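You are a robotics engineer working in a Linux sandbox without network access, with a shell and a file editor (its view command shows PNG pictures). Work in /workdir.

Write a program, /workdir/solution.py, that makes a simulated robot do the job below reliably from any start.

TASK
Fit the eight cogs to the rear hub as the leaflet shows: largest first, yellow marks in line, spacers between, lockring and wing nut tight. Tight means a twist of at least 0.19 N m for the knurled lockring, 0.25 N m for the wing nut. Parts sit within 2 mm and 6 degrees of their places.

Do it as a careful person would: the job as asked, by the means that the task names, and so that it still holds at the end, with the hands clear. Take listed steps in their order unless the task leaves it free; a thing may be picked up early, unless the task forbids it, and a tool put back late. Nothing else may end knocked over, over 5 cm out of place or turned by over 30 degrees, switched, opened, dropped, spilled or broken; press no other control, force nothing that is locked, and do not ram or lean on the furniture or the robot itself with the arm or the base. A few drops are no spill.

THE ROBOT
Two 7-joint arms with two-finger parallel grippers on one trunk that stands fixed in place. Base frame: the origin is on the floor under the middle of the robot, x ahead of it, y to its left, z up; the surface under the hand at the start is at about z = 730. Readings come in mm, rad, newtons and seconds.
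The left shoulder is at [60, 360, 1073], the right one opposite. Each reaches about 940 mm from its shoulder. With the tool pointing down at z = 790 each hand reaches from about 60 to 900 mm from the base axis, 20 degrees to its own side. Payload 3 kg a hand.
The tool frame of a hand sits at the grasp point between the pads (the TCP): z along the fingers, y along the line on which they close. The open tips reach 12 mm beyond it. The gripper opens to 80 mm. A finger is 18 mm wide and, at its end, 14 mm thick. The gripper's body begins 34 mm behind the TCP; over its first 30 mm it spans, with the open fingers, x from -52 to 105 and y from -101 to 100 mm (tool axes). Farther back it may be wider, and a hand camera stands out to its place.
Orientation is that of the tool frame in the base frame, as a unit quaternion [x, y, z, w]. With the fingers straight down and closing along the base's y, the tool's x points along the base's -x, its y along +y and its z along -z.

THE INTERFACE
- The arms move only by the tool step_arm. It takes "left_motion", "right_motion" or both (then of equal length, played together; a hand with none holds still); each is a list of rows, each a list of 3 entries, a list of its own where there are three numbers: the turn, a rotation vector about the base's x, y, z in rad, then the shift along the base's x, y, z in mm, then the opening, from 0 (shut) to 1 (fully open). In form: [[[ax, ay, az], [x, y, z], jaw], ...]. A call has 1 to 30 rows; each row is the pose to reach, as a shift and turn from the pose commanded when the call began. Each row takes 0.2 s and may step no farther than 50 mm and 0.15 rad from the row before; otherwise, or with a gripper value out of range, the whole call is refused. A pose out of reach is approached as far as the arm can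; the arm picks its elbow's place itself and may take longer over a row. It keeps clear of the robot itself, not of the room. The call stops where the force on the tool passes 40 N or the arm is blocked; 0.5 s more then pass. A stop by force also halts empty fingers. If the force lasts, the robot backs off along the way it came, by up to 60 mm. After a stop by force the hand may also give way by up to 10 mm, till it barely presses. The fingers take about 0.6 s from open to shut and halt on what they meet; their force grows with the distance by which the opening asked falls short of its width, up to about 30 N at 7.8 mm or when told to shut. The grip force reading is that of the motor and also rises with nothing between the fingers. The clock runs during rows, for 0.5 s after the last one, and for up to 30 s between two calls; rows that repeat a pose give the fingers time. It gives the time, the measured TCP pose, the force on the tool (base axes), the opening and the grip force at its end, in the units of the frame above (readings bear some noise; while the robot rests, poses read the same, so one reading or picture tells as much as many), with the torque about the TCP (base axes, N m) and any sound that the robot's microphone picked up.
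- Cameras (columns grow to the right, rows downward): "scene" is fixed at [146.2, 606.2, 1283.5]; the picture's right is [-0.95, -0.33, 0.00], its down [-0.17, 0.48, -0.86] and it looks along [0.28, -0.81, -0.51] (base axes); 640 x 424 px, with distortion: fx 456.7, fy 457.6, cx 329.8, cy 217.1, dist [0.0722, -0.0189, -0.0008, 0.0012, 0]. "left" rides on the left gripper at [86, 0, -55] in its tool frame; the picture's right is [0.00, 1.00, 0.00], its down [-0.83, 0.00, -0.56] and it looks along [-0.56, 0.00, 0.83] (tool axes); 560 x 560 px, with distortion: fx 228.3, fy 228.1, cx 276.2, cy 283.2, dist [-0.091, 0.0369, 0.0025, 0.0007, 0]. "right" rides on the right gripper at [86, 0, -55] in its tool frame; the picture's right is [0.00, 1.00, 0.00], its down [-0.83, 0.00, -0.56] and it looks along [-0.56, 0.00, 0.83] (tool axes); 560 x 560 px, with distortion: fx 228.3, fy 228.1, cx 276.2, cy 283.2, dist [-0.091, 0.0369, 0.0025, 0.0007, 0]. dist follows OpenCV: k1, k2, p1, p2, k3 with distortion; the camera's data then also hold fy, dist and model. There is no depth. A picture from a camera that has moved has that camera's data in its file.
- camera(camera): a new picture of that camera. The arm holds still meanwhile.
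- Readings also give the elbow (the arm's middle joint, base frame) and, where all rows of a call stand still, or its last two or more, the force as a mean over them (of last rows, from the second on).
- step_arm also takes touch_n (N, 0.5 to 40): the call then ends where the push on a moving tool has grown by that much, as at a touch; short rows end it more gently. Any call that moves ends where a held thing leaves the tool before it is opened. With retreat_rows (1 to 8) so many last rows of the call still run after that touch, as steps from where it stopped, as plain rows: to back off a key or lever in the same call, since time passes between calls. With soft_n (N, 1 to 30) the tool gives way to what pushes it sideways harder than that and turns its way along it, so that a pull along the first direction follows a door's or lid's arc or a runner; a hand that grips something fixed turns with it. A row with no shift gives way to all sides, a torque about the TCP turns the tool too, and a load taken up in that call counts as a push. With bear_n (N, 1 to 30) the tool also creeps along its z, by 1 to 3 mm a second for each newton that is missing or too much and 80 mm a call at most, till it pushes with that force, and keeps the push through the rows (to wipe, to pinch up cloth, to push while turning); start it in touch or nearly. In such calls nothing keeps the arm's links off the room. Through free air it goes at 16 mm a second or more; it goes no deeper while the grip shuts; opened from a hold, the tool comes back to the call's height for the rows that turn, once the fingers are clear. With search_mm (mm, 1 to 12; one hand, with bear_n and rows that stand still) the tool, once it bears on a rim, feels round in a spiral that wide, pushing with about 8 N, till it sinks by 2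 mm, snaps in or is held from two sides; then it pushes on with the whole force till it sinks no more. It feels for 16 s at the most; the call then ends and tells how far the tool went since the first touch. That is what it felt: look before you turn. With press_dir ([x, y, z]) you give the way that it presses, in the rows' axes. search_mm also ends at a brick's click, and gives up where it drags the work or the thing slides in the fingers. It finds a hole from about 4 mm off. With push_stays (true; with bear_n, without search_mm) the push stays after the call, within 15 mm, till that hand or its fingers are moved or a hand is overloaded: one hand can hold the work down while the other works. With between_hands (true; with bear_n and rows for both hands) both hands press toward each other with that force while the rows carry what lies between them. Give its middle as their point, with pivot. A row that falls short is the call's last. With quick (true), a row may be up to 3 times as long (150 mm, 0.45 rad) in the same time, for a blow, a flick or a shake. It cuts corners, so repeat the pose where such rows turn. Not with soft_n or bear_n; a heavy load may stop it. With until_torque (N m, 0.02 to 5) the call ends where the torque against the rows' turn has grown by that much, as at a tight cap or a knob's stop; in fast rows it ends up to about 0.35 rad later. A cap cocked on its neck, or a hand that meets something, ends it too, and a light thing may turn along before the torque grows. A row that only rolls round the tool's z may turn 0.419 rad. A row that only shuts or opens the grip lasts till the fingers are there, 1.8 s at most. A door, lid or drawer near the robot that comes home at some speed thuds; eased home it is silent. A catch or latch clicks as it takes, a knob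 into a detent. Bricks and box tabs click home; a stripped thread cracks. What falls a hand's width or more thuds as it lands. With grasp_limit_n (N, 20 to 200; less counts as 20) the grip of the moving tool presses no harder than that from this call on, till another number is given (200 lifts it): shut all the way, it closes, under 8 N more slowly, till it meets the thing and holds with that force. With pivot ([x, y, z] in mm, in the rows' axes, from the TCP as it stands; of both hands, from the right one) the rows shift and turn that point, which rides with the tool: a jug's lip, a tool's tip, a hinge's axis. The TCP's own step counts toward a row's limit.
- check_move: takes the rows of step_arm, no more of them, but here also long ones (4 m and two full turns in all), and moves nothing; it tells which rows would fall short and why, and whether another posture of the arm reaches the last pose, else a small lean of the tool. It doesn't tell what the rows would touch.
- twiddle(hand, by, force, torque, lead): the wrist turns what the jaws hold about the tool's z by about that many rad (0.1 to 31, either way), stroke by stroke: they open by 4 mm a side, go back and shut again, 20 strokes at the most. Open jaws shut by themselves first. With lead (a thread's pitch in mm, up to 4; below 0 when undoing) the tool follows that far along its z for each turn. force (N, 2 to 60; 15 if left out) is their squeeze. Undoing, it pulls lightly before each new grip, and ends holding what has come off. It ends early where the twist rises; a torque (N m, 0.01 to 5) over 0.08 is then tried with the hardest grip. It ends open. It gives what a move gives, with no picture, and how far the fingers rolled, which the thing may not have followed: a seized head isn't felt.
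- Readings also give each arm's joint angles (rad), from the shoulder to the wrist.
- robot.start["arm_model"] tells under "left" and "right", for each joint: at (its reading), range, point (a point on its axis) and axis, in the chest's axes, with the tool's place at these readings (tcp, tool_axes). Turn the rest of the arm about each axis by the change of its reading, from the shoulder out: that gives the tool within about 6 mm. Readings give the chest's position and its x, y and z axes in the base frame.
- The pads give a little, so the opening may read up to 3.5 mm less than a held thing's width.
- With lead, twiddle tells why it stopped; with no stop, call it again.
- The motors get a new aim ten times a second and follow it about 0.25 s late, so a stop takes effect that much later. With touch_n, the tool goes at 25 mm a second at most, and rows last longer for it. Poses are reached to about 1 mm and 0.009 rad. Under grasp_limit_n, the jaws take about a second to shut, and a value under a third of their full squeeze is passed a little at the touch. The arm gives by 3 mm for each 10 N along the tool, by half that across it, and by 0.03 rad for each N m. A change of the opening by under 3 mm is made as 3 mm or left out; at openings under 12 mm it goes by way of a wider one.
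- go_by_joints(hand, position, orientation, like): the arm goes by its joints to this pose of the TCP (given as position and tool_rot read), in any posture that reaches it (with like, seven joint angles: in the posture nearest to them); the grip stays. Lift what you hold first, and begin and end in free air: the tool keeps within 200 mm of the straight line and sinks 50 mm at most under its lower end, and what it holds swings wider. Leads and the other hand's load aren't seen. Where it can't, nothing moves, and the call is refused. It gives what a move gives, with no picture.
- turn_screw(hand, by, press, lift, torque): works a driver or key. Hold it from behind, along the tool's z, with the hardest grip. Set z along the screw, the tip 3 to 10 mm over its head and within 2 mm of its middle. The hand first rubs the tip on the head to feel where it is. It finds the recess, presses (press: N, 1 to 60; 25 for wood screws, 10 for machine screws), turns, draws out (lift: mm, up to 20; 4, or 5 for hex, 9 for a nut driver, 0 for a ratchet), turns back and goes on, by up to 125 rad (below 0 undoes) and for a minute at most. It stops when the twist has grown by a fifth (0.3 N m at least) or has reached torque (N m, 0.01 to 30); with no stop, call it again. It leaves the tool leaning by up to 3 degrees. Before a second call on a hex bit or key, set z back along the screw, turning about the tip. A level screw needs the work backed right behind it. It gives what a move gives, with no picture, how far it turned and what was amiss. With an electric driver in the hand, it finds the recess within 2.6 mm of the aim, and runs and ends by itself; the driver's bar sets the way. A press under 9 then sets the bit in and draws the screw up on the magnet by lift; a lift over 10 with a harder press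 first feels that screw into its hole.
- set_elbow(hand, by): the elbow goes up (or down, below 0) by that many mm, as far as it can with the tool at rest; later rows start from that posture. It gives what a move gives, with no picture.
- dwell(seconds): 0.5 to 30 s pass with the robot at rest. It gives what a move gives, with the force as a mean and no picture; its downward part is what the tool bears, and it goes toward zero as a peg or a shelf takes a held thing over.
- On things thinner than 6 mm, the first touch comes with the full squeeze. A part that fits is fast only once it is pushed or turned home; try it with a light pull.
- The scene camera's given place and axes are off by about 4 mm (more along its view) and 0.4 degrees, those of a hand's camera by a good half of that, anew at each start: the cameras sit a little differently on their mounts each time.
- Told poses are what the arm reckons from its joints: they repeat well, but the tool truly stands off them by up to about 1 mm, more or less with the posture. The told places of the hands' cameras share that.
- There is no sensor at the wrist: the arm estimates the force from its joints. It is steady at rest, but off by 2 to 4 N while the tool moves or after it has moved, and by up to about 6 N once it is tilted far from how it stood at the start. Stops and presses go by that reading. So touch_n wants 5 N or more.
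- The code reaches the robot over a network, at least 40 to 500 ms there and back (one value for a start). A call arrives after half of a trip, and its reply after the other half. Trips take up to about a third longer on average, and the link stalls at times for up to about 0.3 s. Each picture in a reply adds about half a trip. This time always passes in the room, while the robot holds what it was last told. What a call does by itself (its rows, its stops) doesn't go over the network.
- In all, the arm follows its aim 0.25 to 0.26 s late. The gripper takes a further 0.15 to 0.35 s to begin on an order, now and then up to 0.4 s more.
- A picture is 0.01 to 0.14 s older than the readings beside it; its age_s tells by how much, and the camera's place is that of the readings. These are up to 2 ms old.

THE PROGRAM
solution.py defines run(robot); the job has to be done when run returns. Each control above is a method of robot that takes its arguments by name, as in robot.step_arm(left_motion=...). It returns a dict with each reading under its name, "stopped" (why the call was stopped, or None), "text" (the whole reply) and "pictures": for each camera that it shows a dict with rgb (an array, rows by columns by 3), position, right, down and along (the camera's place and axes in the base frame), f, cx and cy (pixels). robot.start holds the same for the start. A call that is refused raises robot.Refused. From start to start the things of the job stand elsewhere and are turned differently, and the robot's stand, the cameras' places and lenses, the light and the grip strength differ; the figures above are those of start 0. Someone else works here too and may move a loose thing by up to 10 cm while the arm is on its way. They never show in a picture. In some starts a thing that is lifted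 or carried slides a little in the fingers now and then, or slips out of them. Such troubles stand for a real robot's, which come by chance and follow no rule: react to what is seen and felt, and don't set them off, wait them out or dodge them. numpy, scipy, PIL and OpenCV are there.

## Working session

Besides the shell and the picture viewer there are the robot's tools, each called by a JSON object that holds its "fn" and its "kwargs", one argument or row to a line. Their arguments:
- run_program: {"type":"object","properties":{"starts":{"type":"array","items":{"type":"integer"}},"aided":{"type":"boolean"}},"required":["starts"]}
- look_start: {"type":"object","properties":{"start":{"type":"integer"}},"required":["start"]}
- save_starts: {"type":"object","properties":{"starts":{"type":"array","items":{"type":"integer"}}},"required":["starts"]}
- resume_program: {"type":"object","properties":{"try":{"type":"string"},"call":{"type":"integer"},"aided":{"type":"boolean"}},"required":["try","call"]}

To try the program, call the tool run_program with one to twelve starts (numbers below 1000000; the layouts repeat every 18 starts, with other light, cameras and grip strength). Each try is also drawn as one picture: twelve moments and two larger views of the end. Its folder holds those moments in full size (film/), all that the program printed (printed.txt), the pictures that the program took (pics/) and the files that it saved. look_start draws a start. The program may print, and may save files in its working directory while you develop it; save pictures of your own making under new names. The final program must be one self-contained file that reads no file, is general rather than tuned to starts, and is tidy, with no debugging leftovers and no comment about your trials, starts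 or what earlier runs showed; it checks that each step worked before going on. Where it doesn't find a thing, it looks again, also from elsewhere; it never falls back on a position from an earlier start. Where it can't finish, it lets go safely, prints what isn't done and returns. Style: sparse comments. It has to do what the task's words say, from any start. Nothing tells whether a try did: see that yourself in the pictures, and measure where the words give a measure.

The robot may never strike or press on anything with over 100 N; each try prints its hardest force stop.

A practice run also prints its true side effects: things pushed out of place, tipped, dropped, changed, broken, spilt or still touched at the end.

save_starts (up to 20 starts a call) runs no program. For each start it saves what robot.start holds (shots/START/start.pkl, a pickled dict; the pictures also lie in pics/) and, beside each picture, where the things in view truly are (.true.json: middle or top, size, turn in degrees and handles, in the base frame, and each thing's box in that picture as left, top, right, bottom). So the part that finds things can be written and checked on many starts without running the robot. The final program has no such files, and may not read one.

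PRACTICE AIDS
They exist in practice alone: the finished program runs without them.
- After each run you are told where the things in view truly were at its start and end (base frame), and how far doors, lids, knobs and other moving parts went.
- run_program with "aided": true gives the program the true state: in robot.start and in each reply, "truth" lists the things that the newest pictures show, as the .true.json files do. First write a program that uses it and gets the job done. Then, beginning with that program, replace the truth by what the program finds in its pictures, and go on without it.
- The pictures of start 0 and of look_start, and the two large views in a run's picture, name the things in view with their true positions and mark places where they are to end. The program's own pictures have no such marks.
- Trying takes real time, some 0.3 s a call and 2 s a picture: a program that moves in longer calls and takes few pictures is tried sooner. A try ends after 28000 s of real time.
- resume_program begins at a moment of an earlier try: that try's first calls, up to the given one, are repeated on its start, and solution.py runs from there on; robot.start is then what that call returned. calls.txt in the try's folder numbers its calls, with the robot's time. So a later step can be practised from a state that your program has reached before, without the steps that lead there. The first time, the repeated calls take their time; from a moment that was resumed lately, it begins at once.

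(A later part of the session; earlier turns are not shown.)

```bash
cd /workdir && cat src/c_parts.py src/d_arm.py
```

```text
# ---------------------------------------------------------------- parts

TABLE = 730.0
MAT = TABLE + 9
BLOCK_TOP = TABLE + 23
FLANGE_TOP = TABLE + 98.5
FIRST_SEAT = TABLE + 105
FREEHUB_TOP = TABLE + 140.5
AXLE_TOP = TABLE + 176.5
OPEN = 80.0
CLEAR = 0.42  # the least quality of a sighting that counts
WORKSPACE = ((200, 800), (-620, 480))
TOOTH = ((0, 1.2, 1.5, 2.0, 2.5, 3.0, 3.5, 4.0, 4.5, 5.0, 5.5, 6.4),
         (1.45, 1.45, 0.8, -0.3, -1.4, -2.27, -2.9, -3.55, -3.9, -4.05, -4.17, -4.25))


class Part:
    """A ring with its origin in the middle. stand and seat: its height on the tray and on the hub."""
    teeth = 0
    holds = ((0, 9.0),)  # lean of the hand, and height of the TCP over the middle
    stroke = 0.0  # of threaded parts: rad to a stroke

    def __init__(self, name, radius, bore, height, colour, stand, seat):
        self.name, self.radius, self.bore, self.height, self.colour = name, radius, bore, height, colour
        self.stand, self.seat = stand, seat
        self.width = 2 * radius
        self.rims = (bore, radius)
        self.face = (bore + radius) / 2
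        self.entry = (FREEHUB_TOP if bore > 8 else AXLE_TOP) + height / 2
        self.outline = circle(radius, height / 2, height) + circle(bore, height / 2, height, hole=True)
        if height > 5:
            self.outline += shaft(radius, 2 - height / 2, height / 2 - 1)

    def edges(self, pose):
        return self.outline

    def spins(self, pose):
        """The turns about the upright that a search has to tell apart."""
        return [0]

    def face_on(self, view, pose):
        """The pose, turned about its axis to what the picture shows."""
        return pose

    def looks_right(self, view, pose):
        return view.share(self.colour, pose.place(circle(self.face, self.height / 2).points))

    def quality(self, view, pose):
        edges = self.edges(pose)
        shape = (agreement(view, edges, pose) + match(view, edges, pose, np.zeros((1, 3)))[0]) / 2
        return shape * min(1.0, 0.2 + self.looks_right(view, pose))

    def guesses(self, views, area, z, fallen):
        return [Pose(raised(xy, z)) for xy in ring_spots(views, area, z + self.height / 2, self.rims, self.colour, self.face)]

    def grip_yaws(self, pose):
        return pose.yaw + np.arange(0, 360, 15)

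    def support(self, pose):
        """What it lies on in the tray, as upright cylinders (middle, radius, top)."""
        return []

    def bulk(self, pose):
        return [(pose.p, self.radius, pose.p[2] + self.height / 2)]


def bearing(view, colour, pose, radii, z, order=1):
    """Turn about the pose's axis toward a patch of colour, and the share of a circle that the patch takes."""
    angles = np.radians(np.arange(0, 360, 3))
    points = pose.place(np.vstack([arc(r, angles, z).points for r in radii]))
    phase = np.tile(np.exp(1j * order * angles), len(radii))
    mean = np.mean(phase * view.shows(colour, points) * view.sees(points))
    return np.degrees(np.angle(mean)) / order, abs(mean)


class Cog(Part):
    """x runs along the yellow mark."""

    def __init__(self, teeth, seat):
        radius, pitch = 6.35 / np.sin(np.pi / teeth), 2 * np.pi / teeth
        super().__init__(f'{teeth}-tooth cog', radius + 1.45, 16.5, 1.6, STEEL, TABLE + 32, seat)
        self.teeth, self.width = teeth, 2 * self.radius * np.cos(np.radians(10))
        self.rims, self.face = (16.5,), 19.0
        self.holds = ((0, -8.8),) if self.width > OPEN else ((34, 7.5),) if seat < FREEHUB_TOP - 7 else ((0, 9.5),)

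        def rim(a):
            return radius + np.interp(abs(wrap(a - np.pi / 2, pitch)) * radius, *TOOTH)
        flank = np.array([0.5, 1.75, 2.2, 2.7, 3.3, 4.2, 5.2]) / radius
        flank = np.hstack([-flank[::-1], flank, pitch / 2])
        splines = np.arange(9)[:, None] * 40.0
        self.outline = (arc(rim, (np.pi / 2 + np.arange(teeth)[:, None] * pitch + flank).ravel(), 0.8, 1.6)
                        + arc(16, np.radians(splines + [-3, 3]).ravel(), 0.8, 1.6, hole=True)
                        + arc(17, np.radians(splines + [14, 20, 26]).ravel(), 0.8, 1.6, hole=True))
        self.outline.points[:, :2] *= 1.025  # bright steel looks a little larger than it is

    def spins(self, pose):
        return np.arange(-3, 4) * 360 / self.teeth / 7

    def yellowness(self, view, pose):
        """How yellow the face is toward each tooth's turn, against the rest of it."""
        angles = np.arange(self.teeth) * 2 * np.pi / self.teeth
        points = pose.place(np.vstack([arc(r, angles, 0.8).points for r in np.linspace(18, self.radius - 6.5, 4)]))
        green = view.tints(points)[:, 1].reshape(4, -1)
        return ((green - np.median(green)) * view.sees(points).reshape(4, -1)).mean(0)

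    def face_on(self, view, pose):
        return Pose(pose.p, pose.R @ turn(Z, self.yellowness(view, pose).argmax() * 360 / self.teeth))

    def grip_yaws(self, pose):
        return pose.yaw + np.arange(0, 360, 10 if self.width > OPEN else 20)

    def support(self, pose):
        return [(pose.p, 20, pose.p[2] - 1), (pose.p, 15, pose.p[2] + 5)]


class Spacer(Part):
    """On the tray, x runs along the bar that it lies on."""

    def __init__(self, number, seat):
        super().__init__(f'spacer {number}', 21, 17.5, 3, RED, TABLE + 26.5, seat)
        self.holds = ((34, 7.5),) if seat < FREEHUB_TOP - 7 else ((0, 9.0),)

    def face_on(self, view, pose):
        return Pose(pose.p, pose.R @ turn(Z, bearing(view, WOOD, pose, (9, 12), -1.5, 2)[0]))

    def support(self, pose):
        return [(p, 7, pose.p[2] - 1.5) for p in pose.place(lattice((-17, -6, 6, 17), [0], [0]))]


class Lockring(Part):
    """Once it is tight, the pads slide on its knurl."""
    holds = ((0, 9.5),)
    stroke, clear, twist, running = 4.6, 52, 0.2, {}


class Sleeve(Part):
    """It stands, or it lies with x up."""
    holds = ((20, 10.0), (34, 10.0), (50, 10.0), (0, 9.0))
    ends = np.radians(np.arange(-70, 71, 10))
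    on_side = arc(9, ends, 9) + arc(9, ends, -9) + shaft(9, -8, 8) + shaft(9, -7, 7)

    def edges(self, pose):
        return self.on_side if toppled(pose) else self.outline

    def spins(self, pose):
        return np.arange(0, 180, 10) if toppled(pose) else [0]

    def looks_right(self, view, pose):
        if toppled(pose):
            back = pose.place(np.vstack([arc(9, self.ends[3:-3], z).points for z in (-4, 0, 4)]))
            shading = np.linalg.norm(sample(view.grain, view.project(back)[None])[0], axis=1) * view.sees(back)
            return view.share(STEEL, back) * min(shading.mean() / 0.55, 1) ** 2 - 0.3
        return super().looks_right(view, pose) - view.share(WOOD, pose.place(circle(2.5, 9).points))

    def guesses(self, views, area, z, fallen):
        spots = ring_spots(views, area, z, (9.5, 10.5), STEEL, 4.0) if fallen else []
        return super().guesses(views, area, z, fallen) + [Pose(raised(xy, z), turn(Y, -90)) for xy in spots]

    def grip_yaws(self, pose):
        return heading(pose.R[:, 2]) + np.array([0, 180]) if toppled(pose) else super().grip_yaws(pose)


class Washer(Part):
    holds = ((0, 8.5), (20, 8.5))

    def looks_right(self, view, pose):
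        on_peg = abs(pose.p[2] - self.stand) < 4
        peg = view.share(WOOD, pose.place(circle(2.5, 4).points)) if on_peg else 1
        return super().looks_right(view, pose) * min(0.2 + 2 * peg, 1)

    def support(self, pose):
        return [(pose.p, 7, pose.p[2] + 5)]


class WingNut(Part):
    """x runs along the wings."""
    holds = ((0, 8.5), (20, 11.0), (34, 11.0))
    stroke, clear, twist, running = np.pi, 68, 0.36, {'rate': 0.15, 'until_torque': 0.42}

    def face_on(self, view, pose):
        return Pose(pose.p, pose.R @ turn(Z, bearing(view, BRASS, pose, (15, 18, 21, 24), 9, 2)[0]))

    def grip_yaws(self, pose):
        return pose.yaw + np.array([0, 180])

    def bulk(self, pose):
        return [(p, 10, pose.p[2] + 16) for p in pose.place(lattice((-18, 0, 18), [0], [0]))]


def toppled(pose):
    return lean(pose.R) > 60


COGS = [Cog(teeth, FIRST_SEAT + 4.6 * k) for k, teeth in enumerate((21, 19, 17, 16, 15, 14, 13, 12))]
SPACERS = [Spacer(k + 1, FIRST_SEAT + 2.3 + 4.6 * k) for k in range(7)]
LOCKRING = Lockring('lockring', 20.3, 10.2, 14, STEEL, MAT + 7, TABLE + 142)
SLEEVE = Sleeve('sleeve', 9, 5.1, 18, STEEL, MAT + 9, TABLE + 151.5)
WASHER = Washer('washer', 11, 5.2, 2, STEEL, TABLE + 22, TABLE + 161.5)
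NUT = WingNut('wing nut', 10, 5, 12, BRASS, MAT + 6, TABLE + 168.5)
ORDER = [part for pair in zip(COGS, SPACERS) for part in pair] + [COGS[-1], LOCKRING, SLEEVE, WASHER, NUT]

# the hub's frame: origin on top of the freehub, x toward its yellow stripe
BLOCK = join([line(raised(a, BLOCK_TOP - FREEHUB_TOP), raised(b, BLOCK_TOP - FREEHUB_TOP), 28) for a, b in
              (((-45, -56), (-45, 56)), ((45, -56), (45, 56)), ((-41, 60), (41, 60)), ((-41, -60), (41, -60)))])
SPINDLE = (circle(14.25, 0, 10, hole=True) + circle(16.6, 0, 30) + circle(8, 2.5, 10) + shaft(17, -30, -1)
           + circle(4.3, AXLE_TOP - FREEHUB_TOP) + circle(4.3, AXLE_TOP - FREEHUB_TOP) + shaft(5, 4, 34))
HUB = BLOCK + SPINDLE + circle(29, FLANGE_TOP - FREEHUB_TOP, 3)


# ---------------------------------------------------------------- finding things

def around(p, reach):
    return (int(p[0] - reach), int(p[0] + reach)), (int(p[1] - reach), int(p[1] + reach))


def overlap(area, other, margin=0):
    return tuple((max(a, c - margin), min(b, d + margin)) for (a, b), (c, d) in zip(area, other))


def plan(view, area, z):
    """The picture redrawn from above at height z, one pixel to the millimetre, and where it is valid."""
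    xs, ys = np.meshgrid(*(np.arange(*side, dtype=np.float32) for side in area), indexing='ij')
    uv = view.project(np.dstack([xs, ys, np.full_like(xs, z)]))
    return sample(view.tone, uv, cv2.INTER_CUBIC), cv2.erode(sample(view.free, uv), np.ones((5, 5)))


def ring_map(views, area, z, rims, colour=None, face=0.0):
    """How well circles at height z, with a colour at the radius face, fit round each point of an area."""
    steps = span(int(max(*rims, face)) + 3, 1.0)
    offset = steps + 1j * steps[:, None]

    def band(radii):
        weight = sum(np.exp(-0.5 * ((abs(offset) - r) / 0.7) ** 2) for r in radii)
        return (weight / weight.sum()).astype(np.float32)
    want = (band(rims) * np.exp(2j * np.angle(offset))).astype(np.complex64)
    field = seen = painted = 0
    for view in views:
        tone, valid = plan(view, area, z)
        field += edge_field(tone) * valid[..., None]
        seen += valid
        painted += valid if colour is None else valid * (colour_of(tint(tone) - view.mat) == colour)
    count = np.maximum(cv2.filter2D(seen, -1, band(rims)) + 0.3, 1)
    edges = cv2.filter2D(field[..., 0], -1, want.real) + cv2.filter2D(field[..., 1], -1, want.imag)
    return edges / count * np.minimum(0.1 + cv2.filter2D(painted, -1, band([face])) / count, 1)


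def peaks(score, area, count, floor):
    tops = np.argwhere((score == cv2.dilate(score, np.ones((11, 11)))) & (score > floor))
    return tops[np.argsort(-score[tuple(tops.T)])][:count] + [area[0][0], area[1][0]]


def best_view(views, p, radius):
    rim = p + circle(radius).points
    return max(views, key=lambda view: view.sees(rim).mean() ** 2 / np.linalg.norm(view.pose.p - p))


def pin_down(view, part, pose, reach=3.0):
    """How well a part shows near a guess at the right height, and its pose."""
    turns = [Pose(pose.p, turn(Z, spin) @ pose.R) for spin in part.spins(pose)]
    pose = hunt(view, part.edges(pose), turns, lattice(span(reach, 1), span(reach, 1), [0]))
    pose = fit([view], part.edges(pose), pose, (3, 3, 0, 0, 0, 5 if len(turns) > 1 else 0))
    pose = part.face_on(view, pose)
    return part.quality(view, pose), pose


@lru_cache(maxsize=8)
def ring_spots(views, area, z, rims, colour, face):
    return peaks(ring_map(views, area, z, rims, colour, face), area, 10, 0.12)


def sightings(views, part, area, fallen):
    """Quality and pose of whatever looks like the part, on its stand or fallen onto something."""
    heights = {part.stand} | {floor + part.height / 2 for floor in (MAT, TABLE, BLOCK_TOP) if fallen}
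    return [pin_down(best_view(views, pose.p, part.radius), part, pose)
            for z in heights for pose in part.guesses(tuple(views), area, z, fallen)]


def allot(claims):
    """Settle claims of (quality, part, pose) so that each spot goes to one part."""
    spots, table = [], {}
    for quality, part, pose in sorted(claims, key=lambda claim: -claim[0]):
        same = [k for k, (p, radius) in enumerate(spots) if apart(p, pose.p) < radius]
        if not same:
            spots.append((pose.p, max(part.radius, 14)))
        table.setdefault((ORDER.index(part), same[0] if same else len(spots) - 1), (quality, pose))
    worth = np.zeros((len(ORDER), len(spots)))
    for cell, (quality, _) in table.items():
        worth[cell] = quality - CLEAR / 2
    return {ORDER[cell[0]]: table[cell] for cell in zip(*linear_sum_assignment(-worth)) if cell in table}


def hub_spot(views, area):
    score = sum(ring_map(views, area, z, rims) for z, rims in
                ((FLANGE_TOP, (29,)), (FREEHUB_TOP, (14.25, 16.75)), (AXLE_TOP, (4.3,)), (TABLE + 47, (29,))))
    return raised(peaks(score, area, 1, -np.inf)[0], FREEHUB_TOP)


def hub_edges(mounted, coarse=False):
    edges = HUB if coarse else SPINDLE
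    return join([edges] + [part.outline.lifted(part.seat - FREEHUB_TOP) for part in mounted[-3:]
                           if coarse or part.seat > FREEHUB_TOP])


def hub_solids(hub, mounted):
    fixed = [(29, TABLE + 44, TABLE + 47), (11, TABLE + 47, FLANGE_TOP), (29, FLANGE_TOP - 3, FLANGE_TOP),
             (16.5, FLANGE_TOP, FREEHUB_TOP), (4.9, FREEHUB_TOP, AXLE_TOP - 0.5)]
    fitted = [(part.radius - (3 if part.teeth else 0), part.seat - part.height / 2, part.seat + part.height / 2)
              for part in mounted]
    return [(hub.p, *solid) for solid in fixed + fitted]


def mat_area(views):
    blue = 0
    for view in views:
        tone, valid = plan(view, WORKSPACE, MAT)
        blue += valid * (colour_of(tint(tone) - view.mat) == BLUE)
    patches, labels = cv2.connectedComponents(cv2.morphologyEx(np.uint8(blue > 0.5), cv2.MORPH_OPEN, np.ones((9, 9))))
    if patches < 2:
        return WORKSPACE
    inside = np.argwhere(labels == 1 + np.bincount(labels.ravel())[1:].argmax()) + [WORKSPACE[0][0], WORKSPACE[1][0]]
    return tuple(map(tuple, np.percentile(inside, (0.2, 99.8), axis=0).T.astype(int).tolist()))


def leaflet_foot(views, mat):
    """For places along y, the x at which the bare table behind the mat ends."""
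    (_, edge), (first, last) = mat
    area = ((edge + 12, edge + 150), (first, last))
    covered = 0
    for view in views:
        tone, valid = plan(view, area, TABLE)
        covered += valid * np.where(colour_of(tint(tone) - view.mat) == WOOD, -1, 1)
    covered = cv2.blur(np.float32(covered >= 0), (15, 9)) > 0.6
    covered[-1] = True
    foot = cv2.erode(np.float32(covered.argmax(0))[None], np.ones((1, 41)))[0]
    return np.arange(first, last), edge + 10 + foot


def mat_tint(views, centre):
    points = np.vstack([raised(centre, MAT) + circle(radius).points for radius in (75, 90, 105)])
    return np.median(np.vstack([view.tints(points)[view.sees(points) > 0] for view in views]), 0)


# ---------------------------------------------------------------- arms

CRUISE = TABLE + 220
STILL = (np.zeros(3), np.zeros(3))


class Setback(Exception):
    """A step that didn't work."""


def lean_and_yaw(R):
    swing = unit(np.cross(-Z, R[:, 2])) * np.arccos(np.clip(-R[2, 2], -1, 1))
    return swing, heading((Rotation.from_rotvec(-swing).as_matrix() @ R @ DOWN)[:, 0])


class Arm:
    def __init__(self, robot, side):
        self.robot, self.side, self.reply = robot, side, robot.start
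        self.sign = 1 if side == 'left' else -1
        self.shoulder = np.array([60.0, 360 * self.sign, 1073])
        self.roll_range = robot.start['arm_model'][side]['range'][6]
        self.posture = self.joints
        self.jaw = OPEN
        self.eye = Eye(robot.start['pictures'][side], self.tool)

    def reading(self, name):
        return np.array(self.reply[f'{self.side}_{name}'], float)

    @property
    def tool(self):
        return Pose(self.reading('position'), Rotation.from_quat(self.reading('tool_rot')).as_matrix())

    @property
    def width(self):
        return float(self.reading('width'))

    @property
    def joints(self):
        return self.reading('joint angles')

    def picture(self):
        return self.robot.camera(camera=self.side)['pictures'][self.side]

    def look(self):
        return self.eye.view(self.picture(), self.tool, self.width)

    def eased(self, p, R):
        """Tool axes, leaned outward as far as the wrist needs to stay off the shoulder."""
        out = unit((p - self.shoulder) * [1, 1, 0])
        for _ in range(4):
            room = np.linalg.norm(p - 207 * R[..., 2] - 88 * out - self.shoulder, axis=-1, keepdims=True)
            R = Rotation.from_rotvec(np.cross(Z, out) * np.maximum(228 - room, 0) / 207).as_matrix() @ R
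        return R

    def wrist_roll(self, pose):
        """About where the last joint stands for a pose, in degrees."""
        swing, yaw = lean_and_yaw(pose.R)
        return self.sign * (self.unwound(yaw) - heading(pose.p - self.shoulder)) - 55 * min(np.linalg.norm(swing) / 0.6, 1)

    def unwound(self, yaw):
        return wrap(yaw + 30 * self.sign) - 30 * self.sign

    def way(self, goal):
        """Places and axes from here to a goal, turning the way round that the last joint allows."""
        start = self.tool
        (swing, yaw), (last_swing, last_yaw) = lean_and_yaw(start.R), lean_and_yaw(goal.R)
        by_joint = heading(start.p - self.shoulder) + self.sign * np.degrees(self.joints[6])
        yaw = by_joint + wrap(yaw - by_joint)
        twist = wrap(last_yaw - yaw) if abs(wrap(last_yaw - yaw)) < 20 else self.unwound(last_yaw) - yaw
        t = np.linspace(0, 1, 120)[:, None]
        places = start.p + t * (goal.p - start.p)
        axes = (Rotation.from_rotvec(swing + t * (last_swing - swing))
                * Rotation.from_rotvec(np.radians(yaw + t * twist) * Z)).as_matrix() @ DOWN
        return places, self.eased(places, axes)

    def rows(self, steps):
        return {f'{self.side}_motion': [[by.tolist(), shift.tolist(), min(self.jaw / OPEN, 1.0)] for by, shift in steps]}

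    def play(self, steps, **options):
        """Run steps of (turn, shift); False if they were stopped."""
        self.reply = self.robot.step_arm(**self.rows(steps), **options)
        if 'left the tool' in (self.reply['stopped'] or ''):
            raise Setback('it slipped out of the fingers')
        return not self.reply['stopped']

    def move(self, goal, pace=45.0, rest=0, **options):
        """Go straight to a pose, pace mm to the row; False if stopped on the way."""
        for _ in range(4):
            start = self.tool
            places, axes = self.way(goal)
            path = np.vstack([np.zeros(6), np.hstack([rotvec(axes @ start.R.T), places - start.p])])
            turns, shifts = (np.linalg.norm(np.diff(half, axis=0), axis=1) for half in (path[:, :3], path[:, 3:]))
            due = np.hstack([0, np.cumsum(np.maximum(turns / 0.14, shifts / pace) + 1e-9)])
            until = due[due <= 20][-1]
            marks = np.linspace(0, until, int(np.ceil(until)) + 1)[1:]
            steps = [(row[:3], row[3:]) for row in np.stack([np.interp(marks, due, column) for column in path.T], 1)]
            if not self.play(steps + steps[-1:] * rest, **options):
                return False
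            if until == due[-1]:
                break
        return True

    def reach(self, goal, pace=45.0, rest=0):
        if not self.move(goal, pace, rest) or np.linalg.norm(self.tool.p - goal.p) > 8:
            raise Setback('the arm was held up')

    def settle(self, goal):
        if np.linalg.norm(self.tool.p - goal.p) > 0.3:
            self.move(goal, rest=1)

    def rise(self, z, pace=45.0):
        if self.tool.p[2] < z - 2:
            self.reach(Pose(raised(self.tool.p, z), self.tool.R), pace)

    def travel(self, goal, pace=45.0):
        """Go to a pose over the top of everything and come to rest there."""
        swung = np.linalg.norm(rotvec(goal.R @ self.tool.R.T))
        if apart(goal.p, self.tool.p) > 25 or swung > 0.3:
            self.rise(min(CRUISE, max(goal.p[2], CRUISE - 20)), pace)
            if goal.p[2] < CRUISE - 25:
                self.reach(Pose(raised(goal.p, CRUISE), goal.R), pace)
        self.reach(goal, pace, rest=2)

    def touch(self, goal, pace=5.0):
        """Go to a pose gently; how far short of it the tool stopped."""
        self.move(goal, pace, touch_n=8)
        return float(np.linalg.norm(self.tool.p - goal.p))

    def grip(self, jaw, **options):
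        self.jaw = min(jaw, OPEN)
        self.play([STILL] * 3, **options)

    def shut(self):
        self.grip(0, grasp_limit_n=20)
        self.grip(0, grasp_limit_n=200)

    def let_go(self, jaw):
        """Open the fingers; the twist that they held, which is free of the wrist's drift this way."""
        before = self.reading('wrist_torque')[2]
        self.grip(jaw)
        return before - self.reading('wrist_torque')[2]

    def feel(self):
        """Feel for the fit and push down as far as it goes."""
        self.play([STILL] * 3, bear_n=5, search_mm=3, press_dir=[0, 0, -1])

    def roll(self, by, jaw, rate=0.41, sink=0.0, **options):
        """Set the jaws, then roll about the upright, clockwise from above; False if stopped."""
        self.jaw = jaw
        return self.play([(-t * by * Z, -t * sink * Z) for t in np.linspace(0, 1, int(abs(by) / rate) + 2)], **options)

    def roll_left(self):
        """How far the wrist can still roll clockwise."""
        low, high = self.roll_range
        return (self.joints[6] - low if self.sign > 0 else high - self.joints[6]) - 0.15
```

```bash
cd /workdir && cat src/e_plan.py src/z_log.py dev/exp4.py dev/build.sh
```

```text
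# ---------------------------------------------------------------- choosing a grip

LEAFLET_SLOPE = np.radians(65)


def filled(boxes, step):
    return np.vstack([lattice(*(np.linspace(a, b, int(abs(b - a) / step) + 2) for a, b in box)) for box in boxes])


PALM = filled([((-20, 20), (-101, 101), (-34, -106)), ((-27, 27), (-45, 45), (-42, -106)), ((-52, -27), (-16, 16), (-45, -80)),
               ((27, 75), (-12, 12), (-55, -90)), ((75, 105), (-22, 22), (-50, -81)), ((-40, 40), (-40, 40), (-110, -180))], 13)


@lru_cache
def finger_points(shut, opened):
    boxes = [((-9, 9), (side * (shut / 2 + near), side * (opened / 2 + far)), z) for side in (-1, 1)
             for near, far, z in ((0, 14.6, (-5.5, 12)), (9, 20, (-13, -6)), (15, 27, (-34, -20)))]
    return filled(boxes, 6)


def level(v):
    return unit(v * [1, 1, 0])


def behind(R):
    """The level direction from the TCP away from the hand's camera."""
    return level(-R[:, 0] - R[:, 2])


class Grip:
    """A way to take a part: the tool's pose, the opening, and the level shift to come in from."""

    def __init__(self, arm, part, pose, yaw, hold, slide=0.0):
        tilt, rise = hold
        self.arm, self.choice = arm, (yaw - pose.yaw, hold, slide)
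        self.jaw = min(part.width + 15, OPEN)
        self.fingers = finger_points(min(part.width, 75), self.jaw)
        p = pose.p + rise * Z + tilt / 24 * turn(Z, yaw)[:, 0]
        R = arm.eased(p, aim(yaw, tilt))
        self.bend = np.degrees(np.linalg.norm(rotvec(R @ aim(yaw, tilt).T)))
        floor = min(MAT, pose.p[2] - (part.radius if toppled(pose) else part.height / 2))
        self.tool = Pose(raised(p, max(p[2], floor + 0.5 - (self.fingers @ R[2]).min())), R)
        self.slide = slide * behind(R)
        self.held = self.tool.inverse() @ pose
        if toppled(pose) and self.held.R[0, 2] < 0:
            self.held.R = self.held.R @ turn(X, 180)

    def gaps(self, solids, leaflet):
        """How near the hand comes to each solid, to the mat, and to the leaflet that leans back behind the mat."""
        shifts = [share * self.slide for share in ((0, 0.5, 1) if self.slide.any() else (0,))]
        palm, fingers = (np.vstack([self.tool.place(points) + shift for shift in shifts]) for points in (PALM, self.fingers))
        points = np.vstack([palm, fingers])
        before = np.interp(points[:, 1], *leaflet) - points[:, 0]
        gaps = [palm[:, 2].min() - MAT, (before * np.sin(LEAFLET_SLOPE) + (points[:, 2] - TABLE) * np.cos(LEAFLET_SLOPE)).min()]
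        for centre, radius, top in solids:
            low = points[points[:, 2] < top + 10]
            if len(low) and apart(centre, self.tool.p) < 220:
                gaps.append(np.maximum(np.hypot(*(low[:, :2] - centre[:2]).T) - radius, low[:, 2] - top).min())
        return np.array(gaps)


def grips(arm, part, pose):
    flat = toppled(pose) or pose.p[2] < MAT + 4
    holds = ((0, 0.0),) if flat else part.holds
    slides = (36, -36) if part.width > OPEN else (22, -22) if part.width > OPEN - 5 else (0,)
    return [Grip(arm, part, pose, yaw, hold, slide) for hold, yaw, slide in product(holds, part.grip_yaws(pose), slides)]


def over_hub(arm, part, held, hub, z):
    """The tool pose that holds a part level over the hub, with its middle at height z."""
    swing, yaw = lean_and_yaw(held.R.T)
    wanted = 90 * arm.sign if np.linalg.norm(swing) > 0.25 else 0
    return Pose(raised(hub.p, z), turn(Z, hub.yaw if part.teeth else wanted - yaw)) @ held.inverse()


def strain(arm, tool):
    """How awkward a pose is for an arm."""
    swing, yaw = lean_and_yaw(tool.R)
    roll = arm.wrist_roll(tool)
    easy = 85 * arm.sign if np.linalg.norm(swing) > 0.25 else 0
    return (wrap(yaw - easy) / 45) ** 2 / 2 + max(roll - 95, -185 - roll, 0) + max(apart(tool.p, arm.shoulder) - 680, 0) / 10


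# ================================================================ dev
import pickle, time, traceback, builtins, functools
np.set_printoptions(suppress=True, linewidth=250, precision=1)
_log = open('log.txt', 'w')
_S = dict(call=0, t=0.0, depth=0, truth={}, part=None, job=None)
_looks = []
def print(*a, **k):
    builtins.print('%6.1f #%d' % (_S['t'], _S['call']) + ' ' * (1 + _S['depth']), *a, **k, file=_log); _log.flush()
def _fmt(v):
    if isinstance(v, Pose): return 'P(%.1f %.1f %.1f y%.1f l%.1f)' % (*v.p, v.yaw, lean(v.R))
    if isinstance(v, Part): return v.name
    if isinstance(v, Arm): return v.side
    if isinstance(v, Grip): return 'Grip(%s %s %s)' % (v.arm.side, _tool(v.tool), v.choice[1:])
    if isinstance(v, View): return 'v'
    if isinstance(v, (float, np.floating)): return '%.2f' % v
    if isinstance(v, (list, tuple)): return '[' + ','.join(_fmt(x) for x in v[:6]) + ']'
    if callable(v): return 'f'
    return str(v)
def _tool(t):
    s, y = lean_and_yaw(t.R); return '%.1f %.1f %.1f y%.1f t%.1f' % (*t.p, y, np.degrees(np.linalg.norm(s)))
NAMES = {21: 'twenty-one', 19: 'nineteen', 17: 'seventeen', 16: 'sixteen', 15: 'fifteen', 14: 'fourteen', 13: 'thirteen', 12: 'twelve'}
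def _key(part): return NAMES[part.teeth] if part.teeth else 'spacer' if part in SPACERS else part.name.split()[-1]
def _true(part, near=None):
    c = [t for t in _S.get('now', []) if _key(part) in t['name']]
    if near is not None: c = sorted(c, key=lambda t: np.linalg.norm(np.array(t['centre']) - near))[:1]
    return [(t['centre'], t['yaw'], t['tilt']) for t in c]
class _Robot:
    def __init__(s, r): s.r, s.start, s.Refused = r, r.start, r.Refused
    def __getattr__(s, name):
        def call(**k):
            _S['call'] += 1
            try: o = getattr(s.r, name)(**k)
            except s.r.Refused as e:
                print('REFUSED', name, str(e)[:200]); raise
            _S['t'] = o.get('time_s', _S['t'])
            if 'truth' in o: _S['now'] = o['truth']
            if name != 'camera':
                opts = {a: b for a, b in k.items() if not a.endswith('motion')}
                for side in ('left', 'right'):
                    if side + '_motion' in k or k.get('hand') == side or name == 'dwell' and side == 'right':
                        t = Pose(o[side + '_position'], Rotation.from_quat(o[side + '_tool_rot']).as_matrix())
                        notes = [l[:150] for l in o['text'].split('\n') if l and not l.startswith(('left_', 'right_', 'time', 'chest', 'truth', 'left joints', 'right joints'))]
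                        print('.', side[0], name[:4], len(k.get(side + '_motion', [])), _tool(t), 'w', o[side + '_width'], 'g', o[side + '_finger_force'], 'F', o[side + '_ft_force'], 'Tz', o[side + '_wrist_torque'][2],
                              'q', ' '.join('%.1f' % q for q in o[side + '_joint angles']), opts or '', notes or '')
            if _S['t'] > _S.get('limit', 1e9):
                _S['limit'] = 1e9; raise TimeoutError
            return o
        return call
def _trace(cls, name, after=None):
    f = getattr(cls, name)
    @functools.wraps(f)
    def g(self, *a, **k):
        t = time.process_time()
        print('>', name, *map(_fmt, a)); _S['depth'] += 1
        try: r = f(self, *a, **k)
        except Setback as e:
            _S['depth'] -= 1; print('!', name, e); raise
        _S['depth'] -= 1
        print('<', name, _fmt(r), 'cpu %.1f' % (time.process_time() - t), *([after(self, r, *a)] if after else []))
        return r
    setattr(cls, name, g)
_look = Arm.look
def _look2(self):
    v = _look(self); j = _S['job']
    _looks.append(dict(call=_S['call'], side=self.side, p=self.tool.p, R=self.tool.R, width=self.width, mount=(self.eye.mount.p, self.eye.mount.R), mat=self.eye.mat.copy(),
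                       hub=(j.hub.p, j.hub.R), mounted=[ORDER.index(p) for p in j.mounted], part=_S['part'], truth=_S.get('now'), by=[f.name for f in traceback.extract_stack()[-9:-1] if f.name not in ('g', 'look')]))
    pickle.dump(_looks, open('looks.pkl', 'wb'))
    print('look', self.side); return v
Arm.look = _look2
_pin = pin_down
def pin_down(view, part, pose, reach=3.0):
    q, p = _pin(view, part, pose, reach)
    if reach != 3.0: print('pin', part.name, '%.2f' % q, _fmt(p), 'true', _true(part, p.p))
    return q, p
_cal = Eye.calibrate
def _cal2(self, *a):
    q = _cal(self, *a); print('calibrate %.2f' % q, self.mount.p - self.told.p); return q
Eye.calibrate = _cal2
def _stock(j, r, *a): return ' '.join('%s:%.2f(%.0f %.0f %.0f)' % (p.name[:2] + p.name[-1], j.clarity.get(p, 0), *j.places[p].p) for p in a[2] if p in j.places)
#EXP
for _n in 'survey find_stripe search approach take line_up thread_on hand_over screw_down put_back check mount'.split() + globals().get('MORE', []):
    if hasattr(Job, _n): _trace(Job, _n)
_trace(Job, 'spot_hub', lambda j, r, v, *a: '%s agree %.2f' % (_fmt(j.hub), agreement(v[0], hub_edges(j.mounted), j.hub)))
_trace(Job, 'take_stock', _stock)
_trace(Job, 'in_hand', lambda j, r, v, part, *a: r and 'q %.2f true %s' % (part.quality(v, r), _true(part, r.p)))
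_trace(Job, 'deep_enough', lambda j, r, arm, part, held: _fmt(arm.tool @ held))
_trace(Arm, 'let_go')
_fit_part = Job.fit_part
def _fit2(self, part):
    if part not in _S.get('only', ORDER): return
    _S['part'] = ORDER.index(part); print('=========', part.name); _fit_part(self, part)
Job.fit_part = _fit2
_init = Job.__init__
def _init2(self, robot): _init(self, robot); _S['job'] = self
Job.__init__ = _init2
_SLEEVES = [(309,-126),(371,99),(420,200),(653,-27),(265,-247),(578,-242),(695,-82),(658,-40),(491,113),(318,-201),(559,-31),(485,240),(516,124),(383,-237),(376,255),(395,-386),(542,93),(348,88)]
_run = run
def run(robot):
    s = [t for t in robot.start.get('truth', []) if t['name'].startswith('axle')]
    _S['layout'] = int(np.argmin([np.hypot(s[0]['centre'][0] - x, s[0]['centre'][1] - y) for x, y in _SLEEVES])) if s else -1
    print('layout', _S['layout'])
    if 'setup' in globals(): setup(_S['layout'], robot)
    try: _run(_Robot(robot))
    except TimeoutError: print('time limit')
    except Exception: print(traceback.format_exc()); builtins.print('CRASH')
    print('end')
MORE = ['nip_up']
_chk = Job.check
def _chk2(self, arm, part):
    r = _chk(self, arm, part); print('CHECK', part.name, '%.2f dz %.1f' % (r[0], r[1].p[2] - part.seat), _true(part, r[1].p)); return r
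Job.check = _chk2
#!/bin/bash
# build.sh [clean | expfile]
cd /workdir
cat src/[a-y]_*.py > /tmp/sol.py
if [ "$1" != clean ]; then
python3 - "$1" <<'P'
import sys
z=open('/workdir/src/z_log.py').read()
if sys.argv[1]: z=z.replace('#EXP',open(sys.argv[1]).read())
open('/tmp/sol.py','a').write(z)
P
fi
python3 -m py_compile /tmp/sol.py && cp /tmp/sol.py solution.py && wc -l solution.py
```

```bash
cd /workdir && cat src/f_job.py
```

```text
# ---------------------------------------------------------------- the job

class Job:
    def __init__(self, robot):
        self.robot = robot
        self.left, self.right = self.arms = Arm(robot, 'left'), Arm(robot, 'right')
        self.hub = self.mat = self.leaflet = None
        self.places, self.clarity = {}, {}
        self.supports, self.mounted, self.duds = [], [], []

    # ---- looking

    def go(self, arm, goal, pace=45.0):
        """Travel, with the other hand out of the way."""
        other = self.right if arm is self.left else self.left
        line = goal.p[1] + 290 * other.sign
        if (line - other.tool.p[1]) * other.sign > 10:
            other.travel(Pose([self.hub.p[0], line, CRUISE + 30], other.tool.R))
        arm.travel(goal, pace)

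    def look(self, arm):
        view = arm.look()
        view.solids = hub_solids(self.hub, self.mounted)
        return view

    def look_down(self, x, y, z):
        arm = self.left if y > self.hub.p[1] else self.right
        self.go(arm, Pose([x, y, z], aim(0, 34)))
        return self.look(arm)

    def survey(self):
        for x, y in ((570, 210), (480, 150), (640, 260)):
            views = []
            for arm in self.arms:
                arm.reach(Pose([x, y * arm.sign - 40, TABLE + 310], aim(0, 34)), rest=2)
                picture = arm.picture()
                arm.eye.calibrate([picture, self.robot.start['pictures'][arm.side]], arm.width)
                views.append(arm.eye.view(picture, arm.tool, arm.width))
            self.hub = Pose(hub_spot(views, WORKSPACE))
            for arm, view in zip(self.arms, views):
                arm.eye.mat[:] = mat_tint([view], self.hub.p)
            self.mat = mat_area(views)
            if self.find_stripe():
                break
        else:
            raise Setback('the hub was not found')
        closer = [self.look_down(self.hub.p[0] + 50, self.hub.p[1] + y, CRUISE - 20) for y in (-100, -280, 100, 300)]
        self.leaflet = leaflet_foot(views + closer, self.mat)
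        self.take_stock(closer, WORKSPACE, ORDER)
        self.search([part for part in ORDER if part not in self.places])
        spacers = sorted((self.places.pop(part) for part in SPACERS if part in self.places), key=lambda pose: apart(pose.p, self.hub.p))
        self.places.update(zip(SPACERS, spacers))
        self.clarity.update({part: 1.0 for part in SPACERS})
        self.supports = [solid for part, pose in self.places.items() if abs(pose.p[2] - part.stand) < 1
                         for solid in part.support(pose)]

    def find_stripe(self):
        for arm, yaw in ((self.right, 0), (self.right, 120), (self.left, -120)):
            self.go(arm, Pose(raised(self.hub.p, CRUISE), aim(yaw)))
            view = self.look(arm)
            if not self.spot_hub([view], 12):
                return False
            stripe, share = max((bearing(view, YELLOW, self.hub, (17,), z) for z in (-10, -17, -24)), key=lambda b: b[1])
            if share > 0.025:
                turns = [Pose(self.hub.p, turn(Z, stripe + off)) for off in span(8, 2)]
                self.hub = hunt(view, BLOCK, turns, np.zeros((1, 3)))
                return self.spot_hub([view])
        return False

    def spot_hub(self, views, reach=3):
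        """Bring the hub's pose up to date from the first view, and refine it with all."""
        steps = span(reach, 1 + reach // 50)
        whole, edges = hub_edges(self.mounted, coarse=True), hub_edges(self.mounted)
        hub = hunt(views[0], whole, [self.hub], lattice(steps, steps, [0]))
        for view in views:
            view.solids = hub_solids(hub, self.mounted)
        block = fit(views[:1], BLOCK, hub, (2, 2, 0, 0, 0, 2))
        if agreement(views[0], BLOCK, block) > 0.4:
            hub = Pose(hub.p, block.R)
        hub = fit(views, edges, Pose(raised(hub.p, FREEHUB_TOP), hub.R), (2, 2, 0.5 * (len(views) > 1), 0, 0, 0))
        if max(agreement(view, outline, hub) for view in views for outline in (whole, edges)) < 0.33:
            return False
        self.hub = hub
        return True

    def could_rest(self, part, pose):
        """Whether there is something under a part at that height."""
        x, y, _ = abs(self.hub.inverse().place(pose.p))
        on_mat = all(low < at < high for at, (low, high) in zip(pose.p, self.mat))
        floor = BLOCK_TOP if x < 45 and y < 60 else MAT if on_mat else TABLE
        heights = [floor + part.height / 2] + [part.stand] * (floor == MAT)
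        return min(abs(pose.p[2] - z) for z in heights) < 1

    def take_stock(self, views, area, parts, fallen=False):
        """Note where these parts lie."""
        area = overlap(area, self.mat, 28)
        claims = [(self.clarity[part], part, pose) for part, pose in self.places.items() if part not in parts]
        seen = {}
        for part in parts:
            kind = SPACERS[0] if part in SPACERS else part
            if kind not in seen:
                seen[kind] = sightings(views, kind, area, fallen)
            shunned = [(self.hub.p, 30)] + [(p, 10) for dud, p in self.duds if dud is part]
            shunned += [(pose.p, 14) for _, other, pose in claims if other in SPACERS and other not in parts]
            claims += [(quality, part, pose) for quality, pose in seen[kind]
                       if quality > CLEAR and self.could_rest(part, pose)
                       and all(apart(pose.p, p) > reach for p, reach in shunned)]
        settled = allot(claims)
        self.clarity = {part: quality for part, (quality, _) in settled.items()}
        self.places = {part: pose for part, (_, pose) in settled.items()}

    def search(self, parts):
        """Look over the whole mat from lower down till these parts are found."""
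        (near, far), (first, last) = self.mat
        for y, x in product(np.linspace(first + 80, last - 80, 4), (near + 110, far - 50)):
            parts = [part for part in parts if part not in self.places]
            if not parts:
                return
            low = apart((x, y), self.hub.p) > 150 or abs(y - self.hub.p[1]) > 130
            view = self.look_down(x, y, TABLE + 140 if low else CRUISE - 20)
            self.take_stock([view], around(view.pose.p, 150), parts, fallen=True)

    # ---- taking a part

    def solids(self, part):
        hub = [(centre, radius, top) for centre, radius, _, top in hub_solids(self.hub, self.mounted)]
        block = [(p, 24, BLOCK_TOP) for p in self.hub.place(lattice((-25, 0, 25), (-40, -13, 13, 40), [0]))]
        others = [solid for other, pose in self.places.items() if other is not part for solid in other.bulk(pose)]
        return hub + block + others + self.supports

    def choose(self, part, pose, tried):
        solids = self.solids(part)

        def awkwardness(grip):
            place = over_hub(grip.arm, part, grip.held, self.hub, part.entry)
            if part.width > OPEN:
                return abs(wrap(lean_and_yaw(place.R)[1] + 90)) / 5
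            across = (pose.p[1] - self.hub.p[1]) * grip.arm.sign < 0
            rank = part.holds.index(grip.choice[1]) if grip.choice[1] in part.holds else 0
            return (strain(grip.arm, grip.tool) + strain(grip.arm, place) + 3 * across + rank + grip.bend / 3
                    + 0.5 * (grip.choice[2] < 0) + 4 * tried.count((grip.arm, grip.choice[1:])))

        arms = [self.left] if part.width > OPEN else self.arms
        best, least = None, np.inf
        for cost, grip in sorted(((awkwardness(grip), grip) for arm in arms for grip in grips(arm, part, pose)),
                                 key=lambda item: item[0]):
            if cost < least:
                cost += (np.maximum(7 - grip.gaps(solids, self.leaflet), 0) ** 2).sum() / 5
                best, least = (grip, cost) if cost < least else (best, least)
        return best if best.gaps(solids, self.leaflet).min() > -2 else None

    def approach(self, part, tried):
        """Hover over a part and see it from close; the grip for it."""
        for _ in range(6):
            if part not in self.places:
                self.search([part])
            if part not in self.places:
                raise Setback('it was not found')
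            expected = self.places[part]
            grip = self.choose(part, expected, tried)
            if grip is None:
                self.duds.append((part, self.places.pop(part).p))
                continue
            arm = grip.arm
            arm.jaw = grip.jaw
            self.go(arm, Pose(raised(grip.tool.p + grip.slide, expected.p[2] + 52), grip.tool.R))
            view = self.look(arm)
            quality, pose = pin_down(view, part, expected, 4)
            if quality > CLEAR:
                self.places[part] = pose
                yaw = min(part.grip_yaws(pose), key=lambda a: abs(wrap(a - expected.yaw - grip.choice[0])))
                if abs(wrap(yaw - expected.yaw - grip.choice[0])) < 12:
                    return Grip(arm, part, pose, yaw, *grip.choice[1:])
            else:
                self.take_stock([view], around(expected.p, 120), [part], fallen=True)
                if part not in self.places:
                    self.duds.append((part, expected.p))
        raise Setback('it was not where it seemed to be')

    def take(self, part, grip):
        arm, forked = grip.arm, part.width > OPEN
        short = arm.touch(grip.tool.moved(grip.slide))
        if grip.slide.any() and short < 2.5:
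            arm.settle(grip.tool.moved(grip.slide))
            short = arm.touch(grip.tool, 3)
        if short > 2.5:
            raise Setback('the fingers met something beside it')
        if forked:
            arm.grip(75)
        else:
            arm.shut()
            if abs(arm.width - part.width + 0.7) > 1.8:
                arm.grip(grip.jaw)
                raise Setback(f'the fingers closed to {arm.width:.0f} mm')
        held = Pose(grip.held.p * [1, 0, 1] + forked * 2.4 * Z, grip.held.R)
        arm.reach(arm.tool.moved(16 * Z), pace=2 if forked else 5)
        del self.places[part]
        return held

    # ---- putting it on

    def in_hand(self, view, part, guess, tool):
        """The pose of a held part, which may have slid or swung between the pads; None if it doesn't show."""
        spin, swing = 3 * bool(part.teeth), 24 * (part.bore > 15)
        steady = fit([view], part.outline, guess, (2, 2, 0.05, 0, 0, spin))
        swings = [Pose(guess.p, turn(tool.R[:, 1], angle) @ guess.R) for angle in span(swing, 4)]
        slid = hunt(view, part.outline, swings, lattice(span(6, 1.5), [0], span(6, 1.5)) @ tool.R.T)
        slid = fit([view], part.outline, slid, (2, 2, 2, swing / 8, swing / 8, spin))
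        quality, pose = max((part.quality(view, steady), steady), (part.quality(view, slid) - 0.12, slid), key=lambda q: q[0])
        return pose if quality > 0.25 else None

    def line_up(self, arm, part, held):
        """Bring a held part right over the axle; its pose in the hand."""
        views = []
        for back in (70, 0):
            goal = over_hub(arm, part, held, self.hub, AXLE_TOP + 18 + part.height / 2)
            goal = goal.moved(back * behind(goal.R))
            if back:
                self.go(arm, goal, 15 if part.width > OPEN else 45)
            else:
                arm.reach(goal, 15, rest=2)
            view = self.look(arm)
            view.solids = []
            pose = self.in_hand(view, part, arm.tool @ held, arm.tool)
            if pose is None and not abs(arm.width - part.width) < 3:
                raise Setback('it is no longer in the hand')
            pose = pose or arm.tool @ held
            held = arm.tool.inverse() @ pose
            hide(view, part, pose)
            views.append(view)
            if not any(self.spot_hub(views, reach) for reach in (3, 20, 110)):
                raise Setback('the hub was not seen')
        return held

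    def thread_on(self, arm, part, held, line_up):
        """Feel a held part onto the hub and lower it as far as the hand can go."""
        for twist in (0, 1.5, -1.5, 3, -3):
            held = line_up(arm, part, held)
            hub = Pose(self.hub.p, turn(Z, twist) @ self.hub.R)
            start = over_hub(arm, part, held, hub, part.entry + 2.5 + hub.p[2] - FREEHUB_TOP)
            if arm.touch(start) < 4:
                arm.settle(start)
                arm.feel()
                if self.deep_enough(arm, part, held):
                    return held
            arm.reach(Pose(raised(arm.tool.p, start.p[2] + 12), arm.tool.R), pace=5)
        raise Setback('it would not go on')

    def deep_enough(self, arm, part, held):
        middle = (arm.tool @ held).p
        deepest = part.seat + 7.5 if part.stroke else part.entry - (2.6 if part.bore > 15 else 10)
        return middle[2] - self.hub.p[2] + FREEHUB_TOP < deepest and apart(middle, self.hub.p) < 3

    def hand_over(self, part, held):
        """The widest cog rides in the left hand's fork till the right hand has pinched its rim."""
        giver, taker = self.arms
        level_hand = aim(90, -90, 90)
        held = self.line_up(giver, part, held)
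        if giver.touch(over_hub(giver, part, held, self.hub, FREEHUB_TOP + 16)) > 2.5:
            raise Setback('it caught on the axle')
        pinch = Pose((giver.tool @ held).p - 35 * Y + 0.5 * Z, level_hand)
        taker.jaw = 24
        taker.reach(Pose(raised(self.hub.p - 220 * Y, CRUISE), level_hand))
        taker.reach(pinch.moved(-55 * Y), rest=1)
        if taker.touch(pinch) > 3:
            raise Setback('the other hand could not reach it')
        taker.grip(0)
        if not 0.6 < taker.width < 4:
            raise Setback('the other hand missed it')
        held = taker.tool.inverse() @ giver.tool @ held
        giver.grip(OPEN)
        giver.reach(giver.tool.moved(-1.5 * Z))
        giver.reach(giver.tool.moved(40 * Y), pace=5)
        giver.reach(giver.tool.moved(60 * Y + 65 * Z))
        giver.reach(Pose(raised(self.hub.p + 80 * Y, CRUISE - 10), aim(90, 34)))
        giver.reach(Pose(raised(self.hub.p + 50 * Y, AXLE_TOP + 20), aim(90, 34)), rest=2)
        self.thread_on(taker, part, held, self.watch_pinched)
        taker.reach(Pose(raised(taker.tool.p, FREEHUB_TOP - 6), level_hand), pace=3)
        taker.grip(30)
        taker.reach(taker.tool.moved(-32 * Y), pace=5)
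        taker.reach(taker.tool.moved(-40 * Y + 50 * Z))
        taker.reach(Pose(raised(self.hub.p - 220 * Y, CRUISE + 40), level_hand))
        taker.reach(Pose(taker.tool.p, aim(0)))

    def watch_pinched(self, arm, part, held):
        view = self.look(self.left)
        view.solids = []
        view.blank(arm.tool.place(finger_points(0, 4)))
        pose = self.in_hand(view, part, arm.tool @ held, arm.tool)
        if pose is None:
            raise Setback('it is no longer in the hand')
        hide(view, part, pose)
        self.spot_hub([view])
        return arm.tool.inverse() @ pose

    def screw_down(self, arm, part, held):
        """Turn a threaded part home stroke by stroke, going down with its 1 mm pitch."""
        middle = (arm.tool @ held).p
        if lean(arm.tool.R @ DOWN) > 2:
            arm.grip(part.clear)
            arm.reach(Pose(middle + part.holds[0][1] * Z, aim(lean_and_yaw(arm.tool.R)[1])), pace=5, rest=1)
        turns = sunk = 0.0
        while turns < 10:
            if arm.roll_left() < 1:
                depth = min(turns, middle[2] - part.seat)
                arm.roll(-part.stroke, part.clear, sink=depth - sunk)
                sunk = depth
            left = arm.roll_left()
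            free = arm.roll(min(left, part.stroke), 0, **part.running)
            turns += max(left - arm.roll_left(), 0.5) / (2 * np.pi)
            twist = arm.let_go(part.clear)
            if (turns > 6.6 or part is NUT and (twist > 0.2 or not free)) and self.nip_up(arm, part):
                return
        raise Setback('it does not get tight')

    def nip_up(self, arm, part):
        """Short turns with no stop, since a stop springs back and loosens; whether the part is tight."""
        twists = []
        while len(twists) < 3 or len(twists) < 7 and max(twists[-2:]) > 0.12:
            if arm.roll_left() < 0.2:
                arm.roll(-part.stroke, part.clear)
            arm.roll(0.2, 0, 0.05)
            twists.append(arm.let_go(part.clear))
            if len(twists) > 1 and min(twists[-1], np.mean(twists[-2:])) > part.twist:
                return True
        return False

    def put_back(self, part, grip):
        arm = grip.arm
        arm.rise(CRUISE - 15, pace=15)
        self.go(arm, grip.tool.moved(25 * Z), 15)
        arm.touch(grip.tool)
        arm.grip(grip.jaw)
        arm.touch(arm.tool.moved(grip.slide), 3)
        self.places[part] = grip.tool @ grip.held

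    def mount(self, part, tried):
        grip = self.approach(part, tried)
        tried.append((grip.arm, grip.choice[1:]))
        arm, held = grip.arm, self.take(part, grip)
        if part.width > OPEN:
            self.hand_over(part, held)
        else:
            try:
                held = self.thread_on(arm, part, held, self.line_up)
            except Setback:
                if arm.width > part.width - 4:
                    self.put_back(part, grip)
                raise
            if part.stroke:
                self.screw_down(arm, part, held)
            else:
                arm.move(arm.tool.moved(Z))
                arm.grip(arm.width + 10)
        arm.rise(CRUISE - 15)
        self.check(arm, part)
        self.mounted.append(part)

    def check(self, arm, part):
        """Look at the hub from the side; the part's pose on it and how well it shows."""
        arm.jaw = OPEN
        self.go(arm, Pose(raised(self.hub.p + 125 * arm.sign * Y, max(part.seat, FREEHUB_TOP) + 25), aim(90 * arm.sign, 34)))
        view = self.look(arm)
        self.spot_hub([view])
        seat = Pose(raised(self.hub.p, part.seat), self.hub.R)
        pose = hunt(view, part.outline, [seat], lattice([0], [0], np.arange(-2, part.entry - part.seat + 2, 0.5)))
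        pose = fit([view], part.outline, pose, (0.1, 0.1, 2, 0, 0, 0))
        return part.quality(view, pose), pose

    def fit_part(self, part):
        tried = []
        for attempts_left in (3, 2, 1, 0):
            try:
                return self.mount(part, tried)
            except (Setback, self.robot.Refused) as why:
                print(f'{part.name}: {why}')
                if not attempts_left:
                    raise
                for arm in self.arms:
                    arm.grip(OPEN if arm.width > 65 else arm.width + 12)
                    arm.rise(CRUISE, pace=15)

    def stand_clear(self):
        for arm in self.arms:
            arm.jaw = OPEN
            arm.rise(CRUISE + 30)
            arm.move(Pose([480, 300 * arm.sign - 60, CRUISE + 80], aim(0)))


def hide(view, part, pose):
    faces = [-part.height / 2, part.height / 2]
    reach = 28 if part is NUT else part.radius + 1
    hole = pose.place(circle(part.bore - 1.5).points) if part.height < 5 else None
    view.blank(pose.place(np.vstack([circle(reach, z).points for z in faces])), hole)


def run(robot):
    job = Job(robot)
    try:
        job.survey()
        for part in ORDER:
            job.fit_part(part)
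    except (Setback, robot.Refused) as why:
        print(f'Not fitted ({why}):', ', '.join(part.name for part in ORDER if part not in job.mounted))
    job.stand_clear()
```

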